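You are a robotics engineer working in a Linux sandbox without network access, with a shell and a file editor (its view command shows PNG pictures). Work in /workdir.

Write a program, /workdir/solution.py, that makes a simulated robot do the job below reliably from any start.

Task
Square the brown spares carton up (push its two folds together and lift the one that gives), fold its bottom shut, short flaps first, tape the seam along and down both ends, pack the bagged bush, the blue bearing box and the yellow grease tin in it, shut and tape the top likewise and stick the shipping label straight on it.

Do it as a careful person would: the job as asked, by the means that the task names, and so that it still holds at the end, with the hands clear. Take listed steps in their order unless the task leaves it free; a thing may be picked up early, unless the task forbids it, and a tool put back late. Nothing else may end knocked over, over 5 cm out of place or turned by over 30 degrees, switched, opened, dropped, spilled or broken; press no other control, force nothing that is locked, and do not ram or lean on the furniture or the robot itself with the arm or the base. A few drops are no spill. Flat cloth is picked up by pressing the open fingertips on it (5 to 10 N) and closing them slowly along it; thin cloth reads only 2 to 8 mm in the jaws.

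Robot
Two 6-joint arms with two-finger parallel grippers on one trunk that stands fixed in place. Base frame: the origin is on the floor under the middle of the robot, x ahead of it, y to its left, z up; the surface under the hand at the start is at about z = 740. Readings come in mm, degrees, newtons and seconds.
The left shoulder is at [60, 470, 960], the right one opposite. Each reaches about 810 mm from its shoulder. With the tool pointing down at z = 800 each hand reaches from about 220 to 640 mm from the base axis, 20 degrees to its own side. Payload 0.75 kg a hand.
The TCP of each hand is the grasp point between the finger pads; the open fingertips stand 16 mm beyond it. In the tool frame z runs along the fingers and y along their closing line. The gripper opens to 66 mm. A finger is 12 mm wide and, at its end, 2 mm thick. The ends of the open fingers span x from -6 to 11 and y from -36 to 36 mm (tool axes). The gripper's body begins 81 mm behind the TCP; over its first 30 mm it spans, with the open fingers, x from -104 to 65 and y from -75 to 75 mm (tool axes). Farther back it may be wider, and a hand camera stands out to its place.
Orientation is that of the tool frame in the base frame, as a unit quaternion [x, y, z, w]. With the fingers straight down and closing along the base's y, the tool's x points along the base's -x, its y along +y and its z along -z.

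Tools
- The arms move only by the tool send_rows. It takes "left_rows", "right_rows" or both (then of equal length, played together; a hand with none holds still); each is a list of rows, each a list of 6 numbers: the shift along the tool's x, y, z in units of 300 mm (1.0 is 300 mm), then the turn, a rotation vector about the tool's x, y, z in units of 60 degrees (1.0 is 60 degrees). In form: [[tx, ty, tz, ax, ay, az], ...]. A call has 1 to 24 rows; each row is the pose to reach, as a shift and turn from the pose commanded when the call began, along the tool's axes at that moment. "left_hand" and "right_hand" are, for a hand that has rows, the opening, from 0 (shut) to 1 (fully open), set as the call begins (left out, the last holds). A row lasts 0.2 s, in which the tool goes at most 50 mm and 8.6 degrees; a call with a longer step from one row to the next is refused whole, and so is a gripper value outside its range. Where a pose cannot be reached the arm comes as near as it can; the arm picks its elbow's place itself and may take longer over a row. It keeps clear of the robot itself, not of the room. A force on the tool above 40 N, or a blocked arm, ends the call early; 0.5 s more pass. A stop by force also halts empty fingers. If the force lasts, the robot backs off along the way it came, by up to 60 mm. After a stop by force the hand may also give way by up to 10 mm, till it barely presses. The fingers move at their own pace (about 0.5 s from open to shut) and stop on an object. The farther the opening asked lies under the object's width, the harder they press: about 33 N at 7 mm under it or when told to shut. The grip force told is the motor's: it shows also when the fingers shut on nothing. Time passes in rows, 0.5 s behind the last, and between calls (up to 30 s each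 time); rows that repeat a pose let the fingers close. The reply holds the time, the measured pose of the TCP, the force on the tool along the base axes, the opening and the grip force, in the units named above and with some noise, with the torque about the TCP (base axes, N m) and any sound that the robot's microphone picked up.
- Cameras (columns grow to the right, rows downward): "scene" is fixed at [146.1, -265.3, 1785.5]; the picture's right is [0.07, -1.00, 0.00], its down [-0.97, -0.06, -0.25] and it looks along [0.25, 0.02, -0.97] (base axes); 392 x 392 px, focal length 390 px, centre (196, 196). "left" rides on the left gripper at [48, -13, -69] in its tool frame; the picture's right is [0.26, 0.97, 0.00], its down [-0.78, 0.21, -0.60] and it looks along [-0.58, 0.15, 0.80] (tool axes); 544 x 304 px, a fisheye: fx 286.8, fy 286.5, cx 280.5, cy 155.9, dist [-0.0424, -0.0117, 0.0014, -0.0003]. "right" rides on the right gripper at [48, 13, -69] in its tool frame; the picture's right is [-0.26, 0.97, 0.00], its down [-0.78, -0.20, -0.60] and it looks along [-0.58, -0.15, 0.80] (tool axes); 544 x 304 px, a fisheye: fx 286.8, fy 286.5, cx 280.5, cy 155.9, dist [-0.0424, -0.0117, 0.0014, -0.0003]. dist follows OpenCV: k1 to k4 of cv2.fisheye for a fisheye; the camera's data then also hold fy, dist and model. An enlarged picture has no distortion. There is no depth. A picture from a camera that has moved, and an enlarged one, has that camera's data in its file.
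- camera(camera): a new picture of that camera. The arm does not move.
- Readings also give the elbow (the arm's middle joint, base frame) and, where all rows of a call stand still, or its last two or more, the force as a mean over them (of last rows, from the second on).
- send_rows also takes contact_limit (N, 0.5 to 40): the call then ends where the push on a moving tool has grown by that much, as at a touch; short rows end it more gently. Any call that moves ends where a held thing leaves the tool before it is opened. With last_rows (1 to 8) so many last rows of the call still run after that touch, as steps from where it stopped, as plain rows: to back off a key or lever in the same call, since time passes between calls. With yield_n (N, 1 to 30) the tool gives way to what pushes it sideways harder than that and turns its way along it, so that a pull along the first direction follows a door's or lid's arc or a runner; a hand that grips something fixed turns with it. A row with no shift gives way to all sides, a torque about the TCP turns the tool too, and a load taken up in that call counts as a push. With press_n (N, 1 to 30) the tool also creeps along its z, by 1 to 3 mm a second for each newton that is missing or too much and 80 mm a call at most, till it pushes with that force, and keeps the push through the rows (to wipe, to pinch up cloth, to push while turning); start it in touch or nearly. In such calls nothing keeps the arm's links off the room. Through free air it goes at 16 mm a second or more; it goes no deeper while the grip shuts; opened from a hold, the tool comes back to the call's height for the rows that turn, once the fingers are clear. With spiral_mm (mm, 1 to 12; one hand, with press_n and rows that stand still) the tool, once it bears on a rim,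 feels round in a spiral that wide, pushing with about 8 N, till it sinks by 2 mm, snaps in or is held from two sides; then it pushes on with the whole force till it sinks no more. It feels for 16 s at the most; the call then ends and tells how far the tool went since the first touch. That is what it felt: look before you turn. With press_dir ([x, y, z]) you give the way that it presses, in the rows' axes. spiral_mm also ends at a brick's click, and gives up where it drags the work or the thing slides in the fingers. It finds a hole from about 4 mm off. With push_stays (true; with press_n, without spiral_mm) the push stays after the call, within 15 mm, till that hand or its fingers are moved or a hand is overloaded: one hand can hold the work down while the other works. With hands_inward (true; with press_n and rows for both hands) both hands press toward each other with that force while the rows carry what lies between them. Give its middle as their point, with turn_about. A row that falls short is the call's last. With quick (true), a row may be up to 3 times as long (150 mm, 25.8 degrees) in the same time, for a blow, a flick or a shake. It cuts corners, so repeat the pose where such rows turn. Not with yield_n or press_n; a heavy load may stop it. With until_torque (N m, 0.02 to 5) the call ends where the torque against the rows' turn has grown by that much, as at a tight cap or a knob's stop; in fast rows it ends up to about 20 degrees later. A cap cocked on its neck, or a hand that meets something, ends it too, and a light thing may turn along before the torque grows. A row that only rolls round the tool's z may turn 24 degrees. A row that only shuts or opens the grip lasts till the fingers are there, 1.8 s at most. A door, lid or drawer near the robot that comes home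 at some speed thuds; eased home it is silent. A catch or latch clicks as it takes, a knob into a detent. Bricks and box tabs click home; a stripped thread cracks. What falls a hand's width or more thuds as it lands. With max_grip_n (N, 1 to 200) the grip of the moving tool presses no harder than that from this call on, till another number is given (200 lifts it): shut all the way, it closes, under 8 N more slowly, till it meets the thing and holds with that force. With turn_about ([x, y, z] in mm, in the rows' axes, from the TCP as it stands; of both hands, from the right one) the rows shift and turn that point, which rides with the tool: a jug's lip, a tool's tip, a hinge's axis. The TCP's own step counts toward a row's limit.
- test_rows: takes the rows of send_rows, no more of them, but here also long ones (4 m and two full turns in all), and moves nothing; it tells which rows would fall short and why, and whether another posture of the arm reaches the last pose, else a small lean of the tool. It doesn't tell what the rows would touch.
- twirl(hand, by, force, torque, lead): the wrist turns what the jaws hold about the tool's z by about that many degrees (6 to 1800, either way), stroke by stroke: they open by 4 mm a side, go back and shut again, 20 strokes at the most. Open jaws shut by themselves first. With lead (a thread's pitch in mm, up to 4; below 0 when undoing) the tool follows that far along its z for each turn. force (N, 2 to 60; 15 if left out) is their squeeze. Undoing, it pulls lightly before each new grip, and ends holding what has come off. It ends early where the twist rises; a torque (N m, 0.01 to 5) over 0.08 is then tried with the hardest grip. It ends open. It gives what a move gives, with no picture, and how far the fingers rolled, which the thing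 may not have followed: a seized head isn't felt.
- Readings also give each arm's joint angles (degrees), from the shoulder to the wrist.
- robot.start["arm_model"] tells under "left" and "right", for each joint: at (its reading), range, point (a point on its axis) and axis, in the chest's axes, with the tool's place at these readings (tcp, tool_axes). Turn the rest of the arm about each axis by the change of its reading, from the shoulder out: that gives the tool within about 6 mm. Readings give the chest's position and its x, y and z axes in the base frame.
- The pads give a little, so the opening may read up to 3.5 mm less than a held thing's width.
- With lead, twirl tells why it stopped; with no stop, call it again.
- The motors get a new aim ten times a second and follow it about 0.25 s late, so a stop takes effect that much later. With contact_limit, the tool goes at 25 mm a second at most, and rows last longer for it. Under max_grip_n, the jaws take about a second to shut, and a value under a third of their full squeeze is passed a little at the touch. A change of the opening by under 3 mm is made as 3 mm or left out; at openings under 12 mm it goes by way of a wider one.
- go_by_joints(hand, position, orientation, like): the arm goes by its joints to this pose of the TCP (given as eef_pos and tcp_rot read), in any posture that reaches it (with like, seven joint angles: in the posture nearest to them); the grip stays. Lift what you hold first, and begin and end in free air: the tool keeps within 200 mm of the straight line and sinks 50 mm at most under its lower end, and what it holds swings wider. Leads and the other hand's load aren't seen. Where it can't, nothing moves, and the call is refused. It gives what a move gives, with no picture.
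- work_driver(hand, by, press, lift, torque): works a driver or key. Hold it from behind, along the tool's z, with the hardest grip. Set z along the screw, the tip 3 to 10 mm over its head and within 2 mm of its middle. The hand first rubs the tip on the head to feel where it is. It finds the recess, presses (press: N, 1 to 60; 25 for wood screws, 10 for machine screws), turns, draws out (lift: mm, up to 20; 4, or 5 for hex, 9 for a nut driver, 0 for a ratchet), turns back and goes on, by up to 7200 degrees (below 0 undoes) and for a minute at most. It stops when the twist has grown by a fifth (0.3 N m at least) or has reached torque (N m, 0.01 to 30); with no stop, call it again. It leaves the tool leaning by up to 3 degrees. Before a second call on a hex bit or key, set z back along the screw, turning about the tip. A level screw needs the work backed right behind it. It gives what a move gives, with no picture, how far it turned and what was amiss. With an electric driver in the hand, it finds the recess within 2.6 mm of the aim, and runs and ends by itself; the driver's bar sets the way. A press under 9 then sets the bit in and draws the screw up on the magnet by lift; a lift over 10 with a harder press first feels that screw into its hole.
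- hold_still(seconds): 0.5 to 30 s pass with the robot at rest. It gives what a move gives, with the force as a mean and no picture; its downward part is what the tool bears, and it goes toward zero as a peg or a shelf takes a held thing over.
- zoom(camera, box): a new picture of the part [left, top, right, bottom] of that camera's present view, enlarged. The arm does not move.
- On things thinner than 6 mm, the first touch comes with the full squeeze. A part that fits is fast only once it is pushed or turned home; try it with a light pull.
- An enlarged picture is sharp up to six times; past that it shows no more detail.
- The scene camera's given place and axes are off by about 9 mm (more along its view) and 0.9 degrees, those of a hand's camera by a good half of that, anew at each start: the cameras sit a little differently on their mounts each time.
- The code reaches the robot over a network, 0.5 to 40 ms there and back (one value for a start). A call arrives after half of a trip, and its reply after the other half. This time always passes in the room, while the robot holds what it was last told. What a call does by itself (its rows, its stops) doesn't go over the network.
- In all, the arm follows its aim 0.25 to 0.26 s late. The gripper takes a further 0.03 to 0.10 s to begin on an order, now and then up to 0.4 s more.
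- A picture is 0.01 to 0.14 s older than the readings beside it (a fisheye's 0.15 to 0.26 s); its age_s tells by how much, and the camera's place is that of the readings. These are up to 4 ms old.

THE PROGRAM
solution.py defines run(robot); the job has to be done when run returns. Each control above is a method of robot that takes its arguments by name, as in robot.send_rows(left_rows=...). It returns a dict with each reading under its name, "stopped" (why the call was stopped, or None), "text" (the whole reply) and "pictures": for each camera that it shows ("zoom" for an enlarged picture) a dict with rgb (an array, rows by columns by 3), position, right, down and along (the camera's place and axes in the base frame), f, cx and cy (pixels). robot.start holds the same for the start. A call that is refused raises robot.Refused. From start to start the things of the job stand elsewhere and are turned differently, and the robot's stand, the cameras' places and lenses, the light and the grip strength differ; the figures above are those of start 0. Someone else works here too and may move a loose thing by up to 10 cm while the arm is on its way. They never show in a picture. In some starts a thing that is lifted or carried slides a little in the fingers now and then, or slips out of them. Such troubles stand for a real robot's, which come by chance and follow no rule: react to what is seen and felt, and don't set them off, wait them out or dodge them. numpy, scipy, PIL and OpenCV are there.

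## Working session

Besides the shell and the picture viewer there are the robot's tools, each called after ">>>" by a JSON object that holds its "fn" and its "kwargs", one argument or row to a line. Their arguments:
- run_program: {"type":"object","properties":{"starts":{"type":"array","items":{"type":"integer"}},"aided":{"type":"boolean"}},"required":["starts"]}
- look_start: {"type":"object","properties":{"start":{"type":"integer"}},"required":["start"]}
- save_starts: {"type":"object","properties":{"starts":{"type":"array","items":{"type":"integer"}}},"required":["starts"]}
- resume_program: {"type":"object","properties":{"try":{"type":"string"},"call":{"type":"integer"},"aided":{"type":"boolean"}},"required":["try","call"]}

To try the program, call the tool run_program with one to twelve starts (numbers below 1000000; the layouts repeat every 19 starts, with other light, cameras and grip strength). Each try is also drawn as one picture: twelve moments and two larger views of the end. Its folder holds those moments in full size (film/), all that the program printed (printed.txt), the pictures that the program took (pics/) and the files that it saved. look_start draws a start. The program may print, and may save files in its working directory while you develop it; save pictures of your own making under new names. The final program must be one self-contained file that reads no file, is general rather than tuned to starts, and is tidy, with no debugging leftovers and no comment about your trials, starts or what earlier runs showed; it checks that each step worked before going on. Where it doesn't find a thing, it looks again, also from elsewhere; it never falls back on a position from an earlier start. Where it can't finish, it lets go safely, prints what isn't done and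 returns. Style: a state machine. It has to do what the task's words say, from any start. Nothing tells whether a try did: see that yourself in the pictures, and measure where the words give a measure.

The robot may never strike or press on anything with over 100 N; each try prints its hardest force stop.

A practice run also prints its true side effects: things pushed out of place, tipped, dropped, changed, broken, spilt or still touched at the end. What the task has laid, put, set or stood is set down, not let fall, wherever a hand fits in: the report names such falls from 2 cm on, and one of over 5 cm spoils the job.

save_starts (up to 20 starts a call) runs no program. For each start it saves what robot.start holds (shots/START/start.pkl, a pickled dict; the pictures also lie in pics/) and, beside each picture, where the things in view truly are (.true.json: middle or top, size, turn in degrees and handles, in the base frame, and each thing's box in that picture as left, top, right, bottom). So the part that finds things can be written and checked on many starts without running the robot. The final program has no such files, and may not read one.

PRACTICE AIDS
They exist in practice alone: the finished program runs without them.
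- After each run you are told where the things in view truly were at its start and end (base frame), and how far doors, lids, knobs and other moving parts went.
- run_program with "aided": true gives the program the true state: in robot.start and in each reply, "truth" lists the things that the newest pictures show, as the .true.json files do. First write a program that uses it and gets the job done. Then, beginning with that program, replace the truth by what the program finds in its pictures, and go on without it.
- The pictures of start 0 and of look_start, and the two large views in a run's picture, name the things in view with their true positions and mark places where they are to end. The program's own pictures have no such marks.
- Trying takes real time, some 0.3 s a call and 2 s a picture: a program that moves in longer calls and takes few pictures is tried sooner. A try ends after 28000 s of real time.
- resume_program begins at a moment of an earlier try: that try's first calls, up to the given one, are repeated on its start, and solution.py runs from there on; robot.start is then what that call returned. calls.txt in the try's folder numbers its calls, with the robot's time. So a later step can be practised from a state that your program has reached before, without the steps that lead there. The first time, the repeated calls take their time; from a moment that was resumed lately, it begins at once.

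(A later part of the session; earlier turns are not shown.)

View /workdir/tmp/a.png

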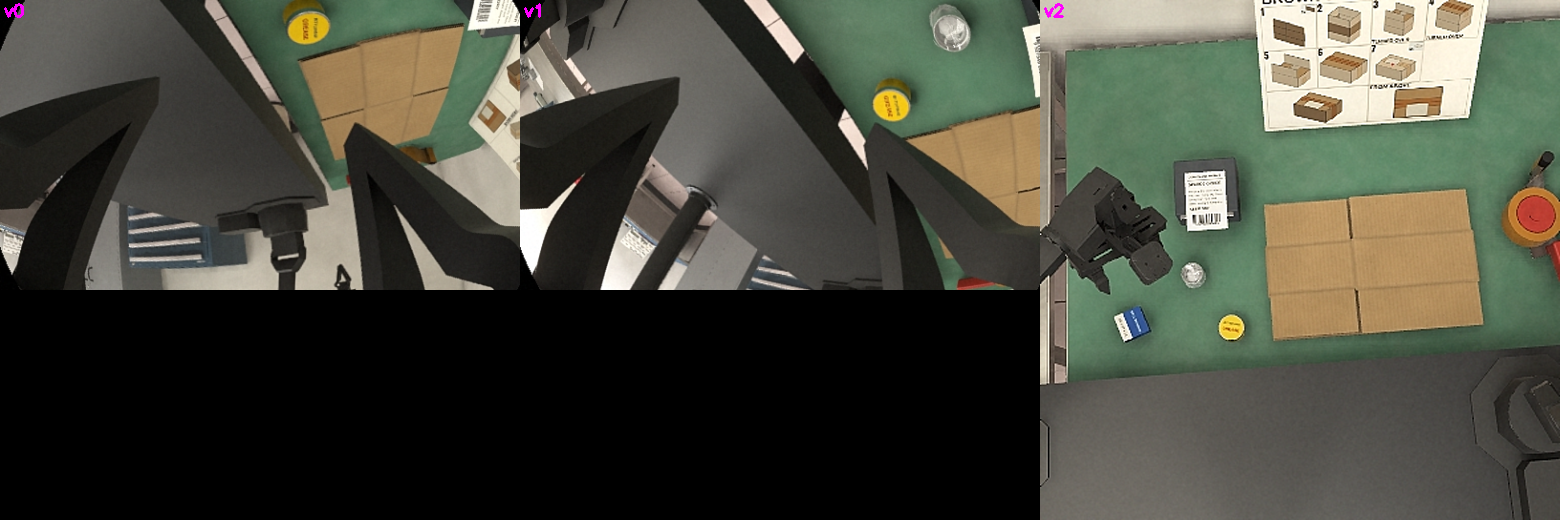

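```bash
cd /workdir && ls -la . dev runs | head -150 && wc -l dev/*.py
```

```text
.:
total 96
drwxr-xr-x  9 agent agent  4096 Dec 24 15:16 .
drwxr-xr-x 22 root  root   4096 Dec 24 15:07 ..
drwxr-xr-x  2 agent agent  4096 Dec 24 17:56 __pycache__
drwxr-xr-x  3 agent agent  4096 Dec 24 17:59 dev
drwxr-xr-x  2 agent agent  4096 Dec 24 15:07 pics
drwxr-xr-x 56 agent agent  4096 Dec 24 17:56 runs
drwxr-xr-x 21 agent agent  4096 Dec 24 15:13 shots
-rw-r--r--  1 agent agent 60360 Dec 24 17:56 solution.py
drwxr-xr-x  3 agent agent  4096 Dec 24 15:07 start0
drwxr-xr-x  2 agent agent  4096 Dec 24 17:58 tmp

dev:
total 220
drwxr-xr-x 3 agent agent  4096 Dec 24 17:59 .
drwxr-xr-x 9 agent agent  4096 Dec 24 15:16 ..
-rw-r--r-- 1 agent agent 10068 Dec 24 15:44 base.py
-rw-r--r-- 1 agent agent   648 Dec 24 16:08 cache.py
-rw-r--r-- 1 agent agent  2187 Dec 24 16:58 dry.py
-rw-r--r-- 1 agent agent   158 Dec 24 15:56 e1.py
-rw-r--r-- 1 agent agent  2041 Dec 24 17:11 e10.py
-rw-r--r-- 1 agent agent  2159 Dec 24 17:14 e11.py
-rw-r--r-- 1 agent agent   656 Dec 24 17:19 e12.py
-rw-r--r-- 1 agent agent  1612 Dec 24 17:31 e13.py
-rw-r--r-- 1 agent agent   607 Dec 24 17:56 e14.py
-rw-r--r-- 1 agent agent   441 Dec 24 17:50 e15.py
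-rw-r--r-- 1 agent agent  2019 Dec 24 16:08 e2.py
-rw-r--r-- 1 agent agent  2996 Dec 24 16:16 e3.py
-rw-r--r-- 1 agent agent  5207 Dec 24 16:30 e4.py
-rw-r--r-- 1 agent agent  3425 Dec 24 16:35 e5.py
-rw-r--r-- 1 agent agent  3912 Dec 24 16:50 e6.py
-rw-r--r-- 1 agent agent  3289 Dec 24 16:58 e7.py
-rw-r--r-- 1 agent agent  3971 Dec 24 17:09 e8.py
-rw-r--r-- 1 agent agent  4264 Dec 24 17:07 e9.py
-rw-r--r-- 1 agent agent  5908 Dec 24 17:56 harness.py
-rw-r--r-- 1 agent agent  1388 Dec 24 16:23 lay.py
-rw-r--r-- 1 agent agent  1514 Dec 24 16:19 lib.py
-rwxr-xr-x 1 agent agent   336 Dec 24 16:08 mk.sh
-rw-r--r-- 1 agent agent  1114 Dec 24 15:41 mont.py
drwxr-xr-x 2 agent agent  4096 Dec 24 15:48 old
-rw-r--r-- 1 agent agent  1592 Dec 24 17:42 p1_geo.py
-rw-r--r-- 1 agent agent 11450 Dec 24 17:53 p2_arm.py
-rw-r--r-- 1 agent agent  6586 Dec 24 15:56 p3_see.py
-rw-r--r-- 1 agent agent  7509 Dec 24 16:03 p4_cal.py
-rw-r--r-- 1 agent agent  6130 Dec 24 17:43 p5_plan.py
-rw-r--r-- 1 agent agent 12242 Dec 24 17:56 p6_act.py
-rwxr-xr-x 1 agent agent   210 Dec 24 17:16 rep.sh
-rw-r--r-- 1 agent agent   542 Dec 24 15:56 t1.py
-rw-r--r-- 1 agent agent  1071 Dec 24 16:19 t2.py
-rw-r--r-- 1 agent agent  1036 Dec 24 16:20 t3.py
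-rw-r--r-- 1 agent agent  1105 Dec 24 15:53 t4.py
-rw-r--r-- 1 agent agent   736 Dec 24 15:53 t5.py
-rw-r--r-- 1 agent agent  2515 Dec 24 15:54 t6.py
-rw-r--r-- 1 agent agent   922 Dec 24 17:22 t7.py
-rw-r--r-- 1 agent agent   676 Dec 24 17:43 t8.py
-rw-r--r-- 1 agent agent   494 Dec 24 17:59 t9.py
-rw-r--r-- 1 agent agent  2714 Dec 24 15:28 vis.py

runs:
total 224
drwxr-xr-x 56 agent agent 4096 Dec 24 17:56 .
drwxr-xr-x  9 agent agent 4096 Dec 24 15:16 ..
drwxr-xr-x  4 agent agent 4096 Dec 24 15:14 002_start0
drwxr-xr-x  4 agent agent 4096 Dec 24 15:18 003_start7
drwxr-xr-x  4 agent agent 4096 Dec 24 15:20 004_start7
drwxr-xr-x  4 agent agent 4096 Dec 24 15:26 005_start10
drwxr-xr-x  4 agent agent 4096 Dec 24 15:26 005_start13
drwxr-xr-x  4 agent agent 4096 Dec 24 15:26 005_start7
drwxr-xr-x  4 agent agent 4096 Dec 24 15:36 006_start13
drwxr-xr-x  4 agent agent 4096 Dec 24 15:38 007_start13
drwxr-xr-x  4 agent agent 4096 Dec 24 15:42 008_start13
drwxr-xr-x  4 agent agent 4096 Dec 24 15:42 008_start7
drwxr-xr-x  4 agent agent 4096 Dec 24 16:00 009_start10
drwxr-xr-x  4 agent agent 4096 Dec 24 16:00 009_start13
drwxr-xr-x  4 agent agent 4096 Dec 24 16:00 009_start15
drwxr-xr-x  4 agent agent 4096 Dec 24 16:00 009_start7
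drwxr-xr-x  4 agent agent 4096 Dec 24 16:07 010_start15
drwxr-xr-x  4 agent agent 4096 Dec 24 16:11 011_start13
drwxr-xr-x  4 agent agent 4096 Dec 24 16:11 011_start15
drwxr-xr-x  4 agent agent 4096 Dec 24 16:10 011_start7
drwxr-xr-x  4 agent agent 4096 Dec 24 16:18 012_start13
drwxr-xr-x  4 agent agent 4096 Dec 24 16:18 012_start15
drwxr-xr-x  4 agent agent 4096 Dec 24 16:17 012_start7
drwxr-xr-x  4 agent agent 4096 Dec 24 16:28 013_start13
drwxr-xr-x  4 agent agent 4096 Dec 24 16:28 013_start7
drwxr-xr-x  4 agent agent 4096 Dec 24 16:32 014_start13
drwxr-xr-x  4 agent agent 4096 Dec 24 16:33 014_start7
drwxr-xr-x  4 agent agent 4096 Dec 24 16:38 015_start13
drwxr-xr-x  4 agent agent 4096 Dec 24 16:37 015_start7
drwxr-xr-x  4 agent agent 4096 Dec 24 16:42 016_start15
drwxr-xr-x  4 agent agent 4096 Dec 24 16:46 017_start13
drwxr-xr-x  4 agent agent 4096 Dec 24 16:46 017_start15
drwxr-xr-x  4 agent agent 4096 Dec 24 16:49 018_start13
drwxr-xr-x  4 agent agent 4096 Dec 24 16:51 019_start13
drwxr-xr-x  4 agent agent 4096 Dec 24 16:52 020_start15
drwxr-xr-x  4 agent agent 4096 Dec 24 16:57 021_start13
drwxr-xr-x  4 agent agent 4096 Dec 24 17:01 022_start13
drwxr-xr-x  4 agent agent 4096 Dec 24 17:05 023_start13
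drwxr-xr-x  4 agent agent 4096 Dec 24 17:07 024_start13
drwxr-xr-x  4 agent agent 4096 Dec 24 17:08 025_start13
drwxr-xr-x  4 agent agent 4096 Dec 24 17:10 026_start13
drwxr-xr-x  4 agent agent 4096 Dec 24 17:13 027_start13
drwxr-xr-x  4 agent agent 4096 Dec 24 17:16 028_start13
drwxr-xr-x  4 agent agent 4096 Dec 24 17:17 029_start13
drwxr-xr-x  4 agent agent 4096 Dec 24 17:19 030_start13
drwxr-xr-x  4 agent agent 4096 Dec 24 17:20 031_start13
drwxr-xr-x  4 agent agent 4096 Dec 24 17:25 032_start13
drwxr-xr-x  4 agent agent 4096 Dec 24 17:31 033_start13
drwxr-xr-x  4 agent agent 4096 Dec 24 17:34 034_start13
drwxr-xr-x  4 agent agent 4096 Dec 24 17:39 035_start13
drwxr-xr-x  4 agent agent 4096 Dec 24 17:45 036_start13
drwxr-xr-x  4 agent agent 4096 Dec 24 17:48 037_start13
drwxr-xr-x  3 agent agent 4096 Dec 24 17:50 038_start13
drwxr-xr-x  3 agent agent 4096 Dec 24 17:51 039_start13
drwxr-xr-x  4 agent agent 4096 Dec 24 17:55 040_start13
drwxr-xr-x  4 agent agent 4096 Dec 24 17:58 041_start13
   207 dev/base.py
     8 dev/cache.py
    33 dev/dry.py
     5 dev/e1.py
    33 dev/e10.py
    34 dev/e11.py
     9 dev/e12.py
    20 dev/e13.py
    12 dev/e14.py
     8 dev/e15.py
    29 dev/e2.py
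    41 dev/e3.py
    74 dev/e4.py
    46 dev/e5.py
    55 dev/e6.py
    52 dev/e7.py
    54 dev/e8.py
    57 dev/e9.py
    99 dev/harness.py
    22 dev/lay.py
    26 dev/lib.py
    19 dev/mont.py
    84 dev/p1_geo.py
   255 dev/p2_arm.py
   146 dev/p3_see.py
   145 dev/p4_cal.py
   132 dev/p5_plan.py
   234 dev/p6_act.py
     8 dev/t1.py
    16 dev/t2.py
    15 dev/t3.py
    19 dev/t4.py
    14 dev/t5.py
    38 dev/t6.py
    17 dev/t7.py
    13 dev/t8.py
     7 dev/t9.py
    54 dev/vis.py
  2140 total
```

```bash
cd /workdir && cat dev/p1_geo.py dev/p2_arm.py
```

```text
import itertools

import cv2
import numpy as np
from numpy.linalg import inv, norm
from scipy import ndimage
from scipy.optimize import least_squares
from scipy.spatial.transform import Rotation

# ---------------------------------------------------------------- geometry (mm, degrees, 4x4 poses)

HANDS = ('left', 'right')
TABLE = 740.0


def V(*a):
    return np.array(a, float)


X, Y, Z = np.eye(3)


def unit(v):
    return np.asarray(v, float) / norm(v)


def sin(a):
    return np.sin(np.radians(a))


def cos(a):
    return np.cos(np.radians(a))


def wrap(a, period=360):
    return (a + period / 2) % period - period / 2


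def bearing(v):
    return np.degrees(np.arctan2(v[1], v[0]))


def shift(x=0.0, y=0.0, z=0.0):
    T = np.eye(4)
    T[:3, 3] = x, y, z
    return T


def turn(x=0.0, y=0.0, z=0.0):
    T = np.eye(4)
    T[:3, :3] = cv2.Rodrigues(np.radians(V(x, y, z)))[0]
    return T


def small(v):
    return shift(*v[:3]) @ turn(*v[3:6])


def rotvec(R):
    return np.degrees(Rotation.from_matrix(R[:3, :3]).as_rotvec())


def local(A, B):
    """Shift and turn from pose A to pose B along A's axes."""
    D = inv(A) @ B
    return np.r_[D[:3, 3], rotvec(D)]


def apply(T, points):
    return np.asarray(points, float) @ T[:3, :3].T + T[:3, 3]


def facing(point, z, y):
    """Pose at the point with this z axis and its y axis as near to y as can be."""
    T = shift(*point)
    z = unit(z)
    x = unit(np.cross(y, z))
    T[:3, :3] = np.column_stack([x, np.cross(z, x), z])
    return T


DOWN = turn(y=180)
TIP = shift(z=-16)  # from the fingertips to the TCP


# ---------------------------------------------------------------- arms

SHOULDER = {'left': V(60, 470, 960), 'right': V(60, -470, 960)}
SIGN = {'left': -1, 'right': 1}
UPPER, ELBOW_OFFSET, FORE, WRIST = 305.9, 11.23, 300.0, 199.7
LIMITS = V([-175, 175], [-104, 70], [2, 178], [-175, 175], [-105, 126], [-175, 175])
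FRICTION = V(0.08, 0.74, 0.42, 0.16, 0.2, 0.16)  # degrees by which a joint trails its command
STIFFNESS = V(84, 280, 230, 60, 96, 12)  # N m per radian


class Trouble(Exception):
    """A step did not work out."""


def links(hand, q):
    """Poses of the shoulder, the elbow, the forearm's end, the wrist and the TCP."""
    s = SIGN[hand]
    shoulder = shift(*SHOULDER[hand]) @ turn(z=s * q[0])
    elbow = shoulder @ turn(y=q[1] + ELBOW_OFFSET) @ shift(z=UPPER) @ turn(y=q[2] - ELBOW_OFFSET)
    fore = elbow @ shift(z=FORE) @ turn(z=s * q[3])
    wrist = fore @ turn(y=q[4])
    return shoulder, elbow, fore, wrist, wrist @ turn(z=s * q[5]) @ shift(z=WRIST)


def forward(hand, q):
    return links(hand, q)[-1]


def inverse(hand, T):
    """Both elbow-up joint solutions for a TCP pose; none where it is out of reach."""
    s = SIGN[hand]
    w = T[:3, 3] - T[:3, 2] * WRIST - SHOULDER[hand]
    d = norm(w)
    if not 30 < d < UPPER + FORE - 0.5:
        return []
    azimuth, polar = bearing(w), bearing([w[2], norm(w[:2])])
    q2 = polar - np.degrees(np.arccos((UPPER ** 2 + d * d - FORE ** 2) / (2 * UPPER * d))) - ELBOW_OFFSET
    pitch = polar + np.degrees(np.arccos((FORE ** 2 + d * d - UPPER ** 2) / (2 * FORE * d)))
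    M = (turn(z=azimuth) @ turn(y=pitch)).T @ T
    q4, q5, q6 = bearing(M[:2, 2]), np.degrees(np.arccos(np.clip(M[2, 2], -1, 1))), bearing([-M[2, 0], M[2, 1]])
    return [V(s * azimuth, q2, pitch - q2, wrap(s * q4 + flip), bend, wrap(s * q6 + flip))
            for flip, bend in ((0, q5), (180, -q5))]


def margin(q):
    return np.minimum(q - LIMITS[:, 0], LIMITS[:, 1] - q).min()


def jacobian(hand, q):
    """TCP motion (m, rad; base axes) for each joint's motion (rad)."""
    shoulder, elbow, fore, wrist, tool = links(hand, q)
    s = SIGN[hand]
    axes = np.array([s * Z, shoulder[:3, 1], elbow[:3, 1], s * fore[:3, 2], fore[:3, 1], s * tool[:3, 2]])
    pivots = np.array([T[:3, 3] for T in (shoulder, shoulder, elbow, fore, fore, fore)])
    return np.hstack([np.cross(axes, tool[:3, 3] - pivots) / 1000, axes]).T


def sag(q):
    """Degrees by which the joints sink under the arm's own weight."""
    upper, fore, tool = sin(q[1] + ELBOW_OFFSET), sin(q[1] + q[2]), forward('right', np.r_[0, q[1:]])[0, 2]
    return V(0, 1.1 * upper + 0.42 * fore + 0.4 * tool, 0.38 * fore + 0.35 * tool, 0, 0, 0)


class Arm:
    """One arm: its calibration, where it is, where it should be and what it was told."""

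    load = np.zeros((0, 4))  # balls that fill what the hand carries, in the tool's frame

    def __init__(self, hand):
        self.hand = hand
        self.offset = np.zeros(6)  # true minus read joint angles
        self.base = np.zeros(3)  # true minus given place of the shoulder
        self.mount = np.zeros(6)  # true against given place of the camera
        self.read = self.goal = self.sent = None
        self.way = np.zeros(6)  # side of the friction on which each joint lies
        self.trim = np.zeros(6)
        self.push = np.zeros(6)  # force and torque that the tool should exert

    @property
    def pose(self):
        return shift(*self.base) @ forward(self.hand, self.read + self.offset)

    @property
    def aim(self):
        return shift(*self.base) @ forward(self.hand, self.goal + self.offset)

    def solve(self, T, near=None, room=1.5):
        found = [q - self.offset for q in inverse(self.hand, shift(*-self.base) @ T)]
        if near is not None:
            found.sort(key=lambda q: np.abs(q - near).sum())
        return found[0] if found and margin(found[0]) > room else None

    def command(self, q, push):
        """The joint command that brings the soft arm to q while it exerts this push."""
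        self.way = np.clip(self.way + 2 * (q - self.goal), -1, 1)
        self.goal, self.push = q, push
        bend = np.degrees(jacobian(self.hand, q).T @ push / STIFFNESS)
        sent = q - sag(q) + self.way * FRICTION + self.trim + bend
        return np.clip(sent, LIMITS[:, 0] + 0.3, LIMITS[:, 1] - 0.3)

    def rest(self):
        """After a stop the robot takes the measured pose as its command."""
        self.goal, self.sent = self.read.copy(), self.read.copy()
        self.way, self.trim, self.push = np.zeros((3, 6))


class Rig:
    """The robot, moved and read in calibrated poses."""

    def __init__(self, robot):
        self.robot = robot
        self.reading = {}
        self.arm = {hand: Arm(hand) for hand in HANDS}
        self.scene_mount = np.zeros(6)
        self.scene_given = dict(robot.start['pictures']['scene'], rgb=None)
        self.note(robot.start)
        self.rest()

    def rest(self):
        for arm in self.arm.values():
            arm.rest()

    def note(self, reply):
        self.reading.update({k: v for k, v in reply.items() if k.startswith(HANDS)})
        for hand, arm in self.arm.items():
            arm.read = np.delete(V(*self.reading[hand + '_joint angles']), 2)
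        return reply

    def pose(self, hand):
        return self.arm[hand].pose

    def aim(self, hand):
        return self.arm[hand].aim

    def force(self, hand):
        return V(*self.reading[hand + '_force'])

    def width(self, hand):
        return self.reading[hand + '_grip_width']

    def move(self, ways, step=40, swing=7, **options):
        """Go straight through each hand's poses; returns why the robot stopped, or None."""
        ways = {hand: list(np.reshape(way, (-1, 4, 4))) for hand, way in ways.items()}
        count = max(map(len, ways.values()))
        ways = {hand: [self.aim(hand)] + way + way[-1:] * (count - len(way)) for hand, way in ways.items()}
        paths = {hand: [self.arm[hand].goal] for hand in ways}
        for i in range(count):
            legs = {hand: local(way[i], way[i + 1]) for hand, way in ways.items()}
            rows = int(max(max(norm(leg[:3]) / step, norm(leg[3:]) / swing) for leg in legs.values())) + 1
            for hand, leg in legs.items():
                for j in range(1, rows + 1):
                    T = ways[hand][i] @ small(leg * j / rows)
                    q = self.arm[hand].solve(T, paths[hand][-1])
                    if q is None:
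                        raise Trouble(f'the {hand} hand cannot reach {T[:3, 3].round()}')
                    paths[hand].append(q)
        return self.play({hand: path[1:] for hand, path in paths.items()}, **options)

    def play(self, paths, push=None, grip=None, **options):
        """Play joint paths; the pushes change evenly on the way, the grips at its start."""
        count = len(next(iter(paths.values())))
        joints = {}
        for hand, path in paths.items():
            arm = self.arm[hand]
            end = np.r_[push[hand], 0, 0, 0][:6] if hand in (push or {}) else arm.push
            pushes = np.linspace(arm.push, end, count + 1)[1:]
            joints[hand] = [arm.sent] + [arm.command(q, w) for q, w in zip(path, pushes)]
        rows = []
        for i in range(count):
            legs = [local(forward(hand, q[i]), forward(hand, q[i + 1])) for hand, q in joints.items()]
            parts = int(max(max(norm(leg[:3]) / 47, norm(leg[3:]) / 8.2) for leg in legs)) + 1
            rows += [{hand: q[i] + (q[i + 1] - q[i]) * (j + 1) / parts for hand, q in joints.items()}
                     for j in range(parts)]
        options.update({hand + '_hand': float(np.clip(mm / 66, 0, 1)) for hand, mm in (grip or {}).items()})
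        for first in range(0, len(rows), 24):
            part = rows[first:first + 24]
            for hand in paths:
                start = forward(hand, self.arm[hand].sent)
                options[hand + '_rows'] = [(local(start, forward(hand, row[hand])) / np.repeat([300, 60], 3)).tolist()
                                           for row in part]
                self.arm[hand].sent = part[-1][hand]
            stopped = self.note(self.robot.send_rows(**options))['stopped']
            if stopped:
                self.rest()
                return stopped
        return None

    def glide(self, hand, q, step=5, **options):
        """Go by the joints, gently."""
        here = self.arm[hand].goal
        return self.play({hand: np.linspace(here, q, int(np.abs((q - here) * V(1.5, 1.5, 1.5, 1, 1, 1)).max() / step) + 2)[1:]}, **options)

    def stay(self, hands, rows=3, **options):
        return self.play({hand: [self.arm[hand].goal] * rows for hand in hands}, **options)

    def settle(self, hands, within=1.5, tries=2):
        """Take up what the soft joints still lack."""
        for _ in range(tries):
            late = [hand for hand in hands if norm(local(self.pose(hand), self.aim(hand))[:3]) > within]
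            if not late:
                break
            for arm in (self.arm[hand] for hand in late):
                lack = arm.goal - arm.read
                arm.way = np.where(np.abs(lack) > 0.15, np.sign(lack), arm.way)
                arm.trim = np.clip(arm.trim + 0.8 * lack, -3, 3)
            self.stay(late, 2)

    def grip(self, openings, rows=4, **options):
        return self.stay(openings, rows, grip=openings, **options)

    def jump(self, hand, T, near=None):
        """Go by the joints through free air."""
        arm = self.arm[hand]
        q = arm.solve(T, near)
        if q is None:
            raise Trouble(f'the {hand} hand cannot reach {T[:3, 3].round()}')
        arm.trim = np.zeros(6)
        sent = arm.command(q, np.zeros(6))
        told = forward(hand, sent)
        try:
            reply = self.robot.go_by_joints(hand=hand, position=told[:3, 3].tolist(),
                                            orientation=Rotation.from_matrix(told[:3, :3]).as_quat().tolist(),
                                            like=np.insert(sent, 2, 0).tolist())
        except self.robot.Refused as refusal:
            arm.goal = arm.read.copy()
            raise Trouble(f'the {hand} arm has no free way: {refusal}')
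        arm.sent = sent
        if self.note(reply)['stopped']:
            self.rest()
            raise Trouble(f'the {hand} arm was stopped: {reply["stopped"]}')

    def picture(self, camera, data):
        view = View(data)
        if camera == 'scene':
            seat = View(self.scene_given).pose
            view.pose = seat @ small(self.scene_mount) @ inv(seat) @ view.pose
        else:
            arm = self.arm[camera]
            view.on_tool = inv(forward(camera, arm.read)) @ view.pose
            view.joints = arm.read
            view.pose = arm.pose @ remount(view.on_tool, arm.mount)
        return view

    def see(self, camera):
        return self.picture(camera, self.note(self.robot.camera(camera=camera))['pictures'][camera])

    def look(self, point, size):
        """An enlarged scene picture of about this many mm round a point."""
        whole = self.picture('scene', self.scene_given)
        half = min(size / 2 * whole.f[0] / norm(point - whole.pose[:3, 3]), whole.centre.min() - 1)
        u = np.clip(whole.project(point), half, 2 * whole.centre - half)
        reply = self.robot.zoom(camera='scene', box=np.r_[u - half, u + half].tolist())
        return self.picture('scene', reply['pictures']['zoom'])
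```

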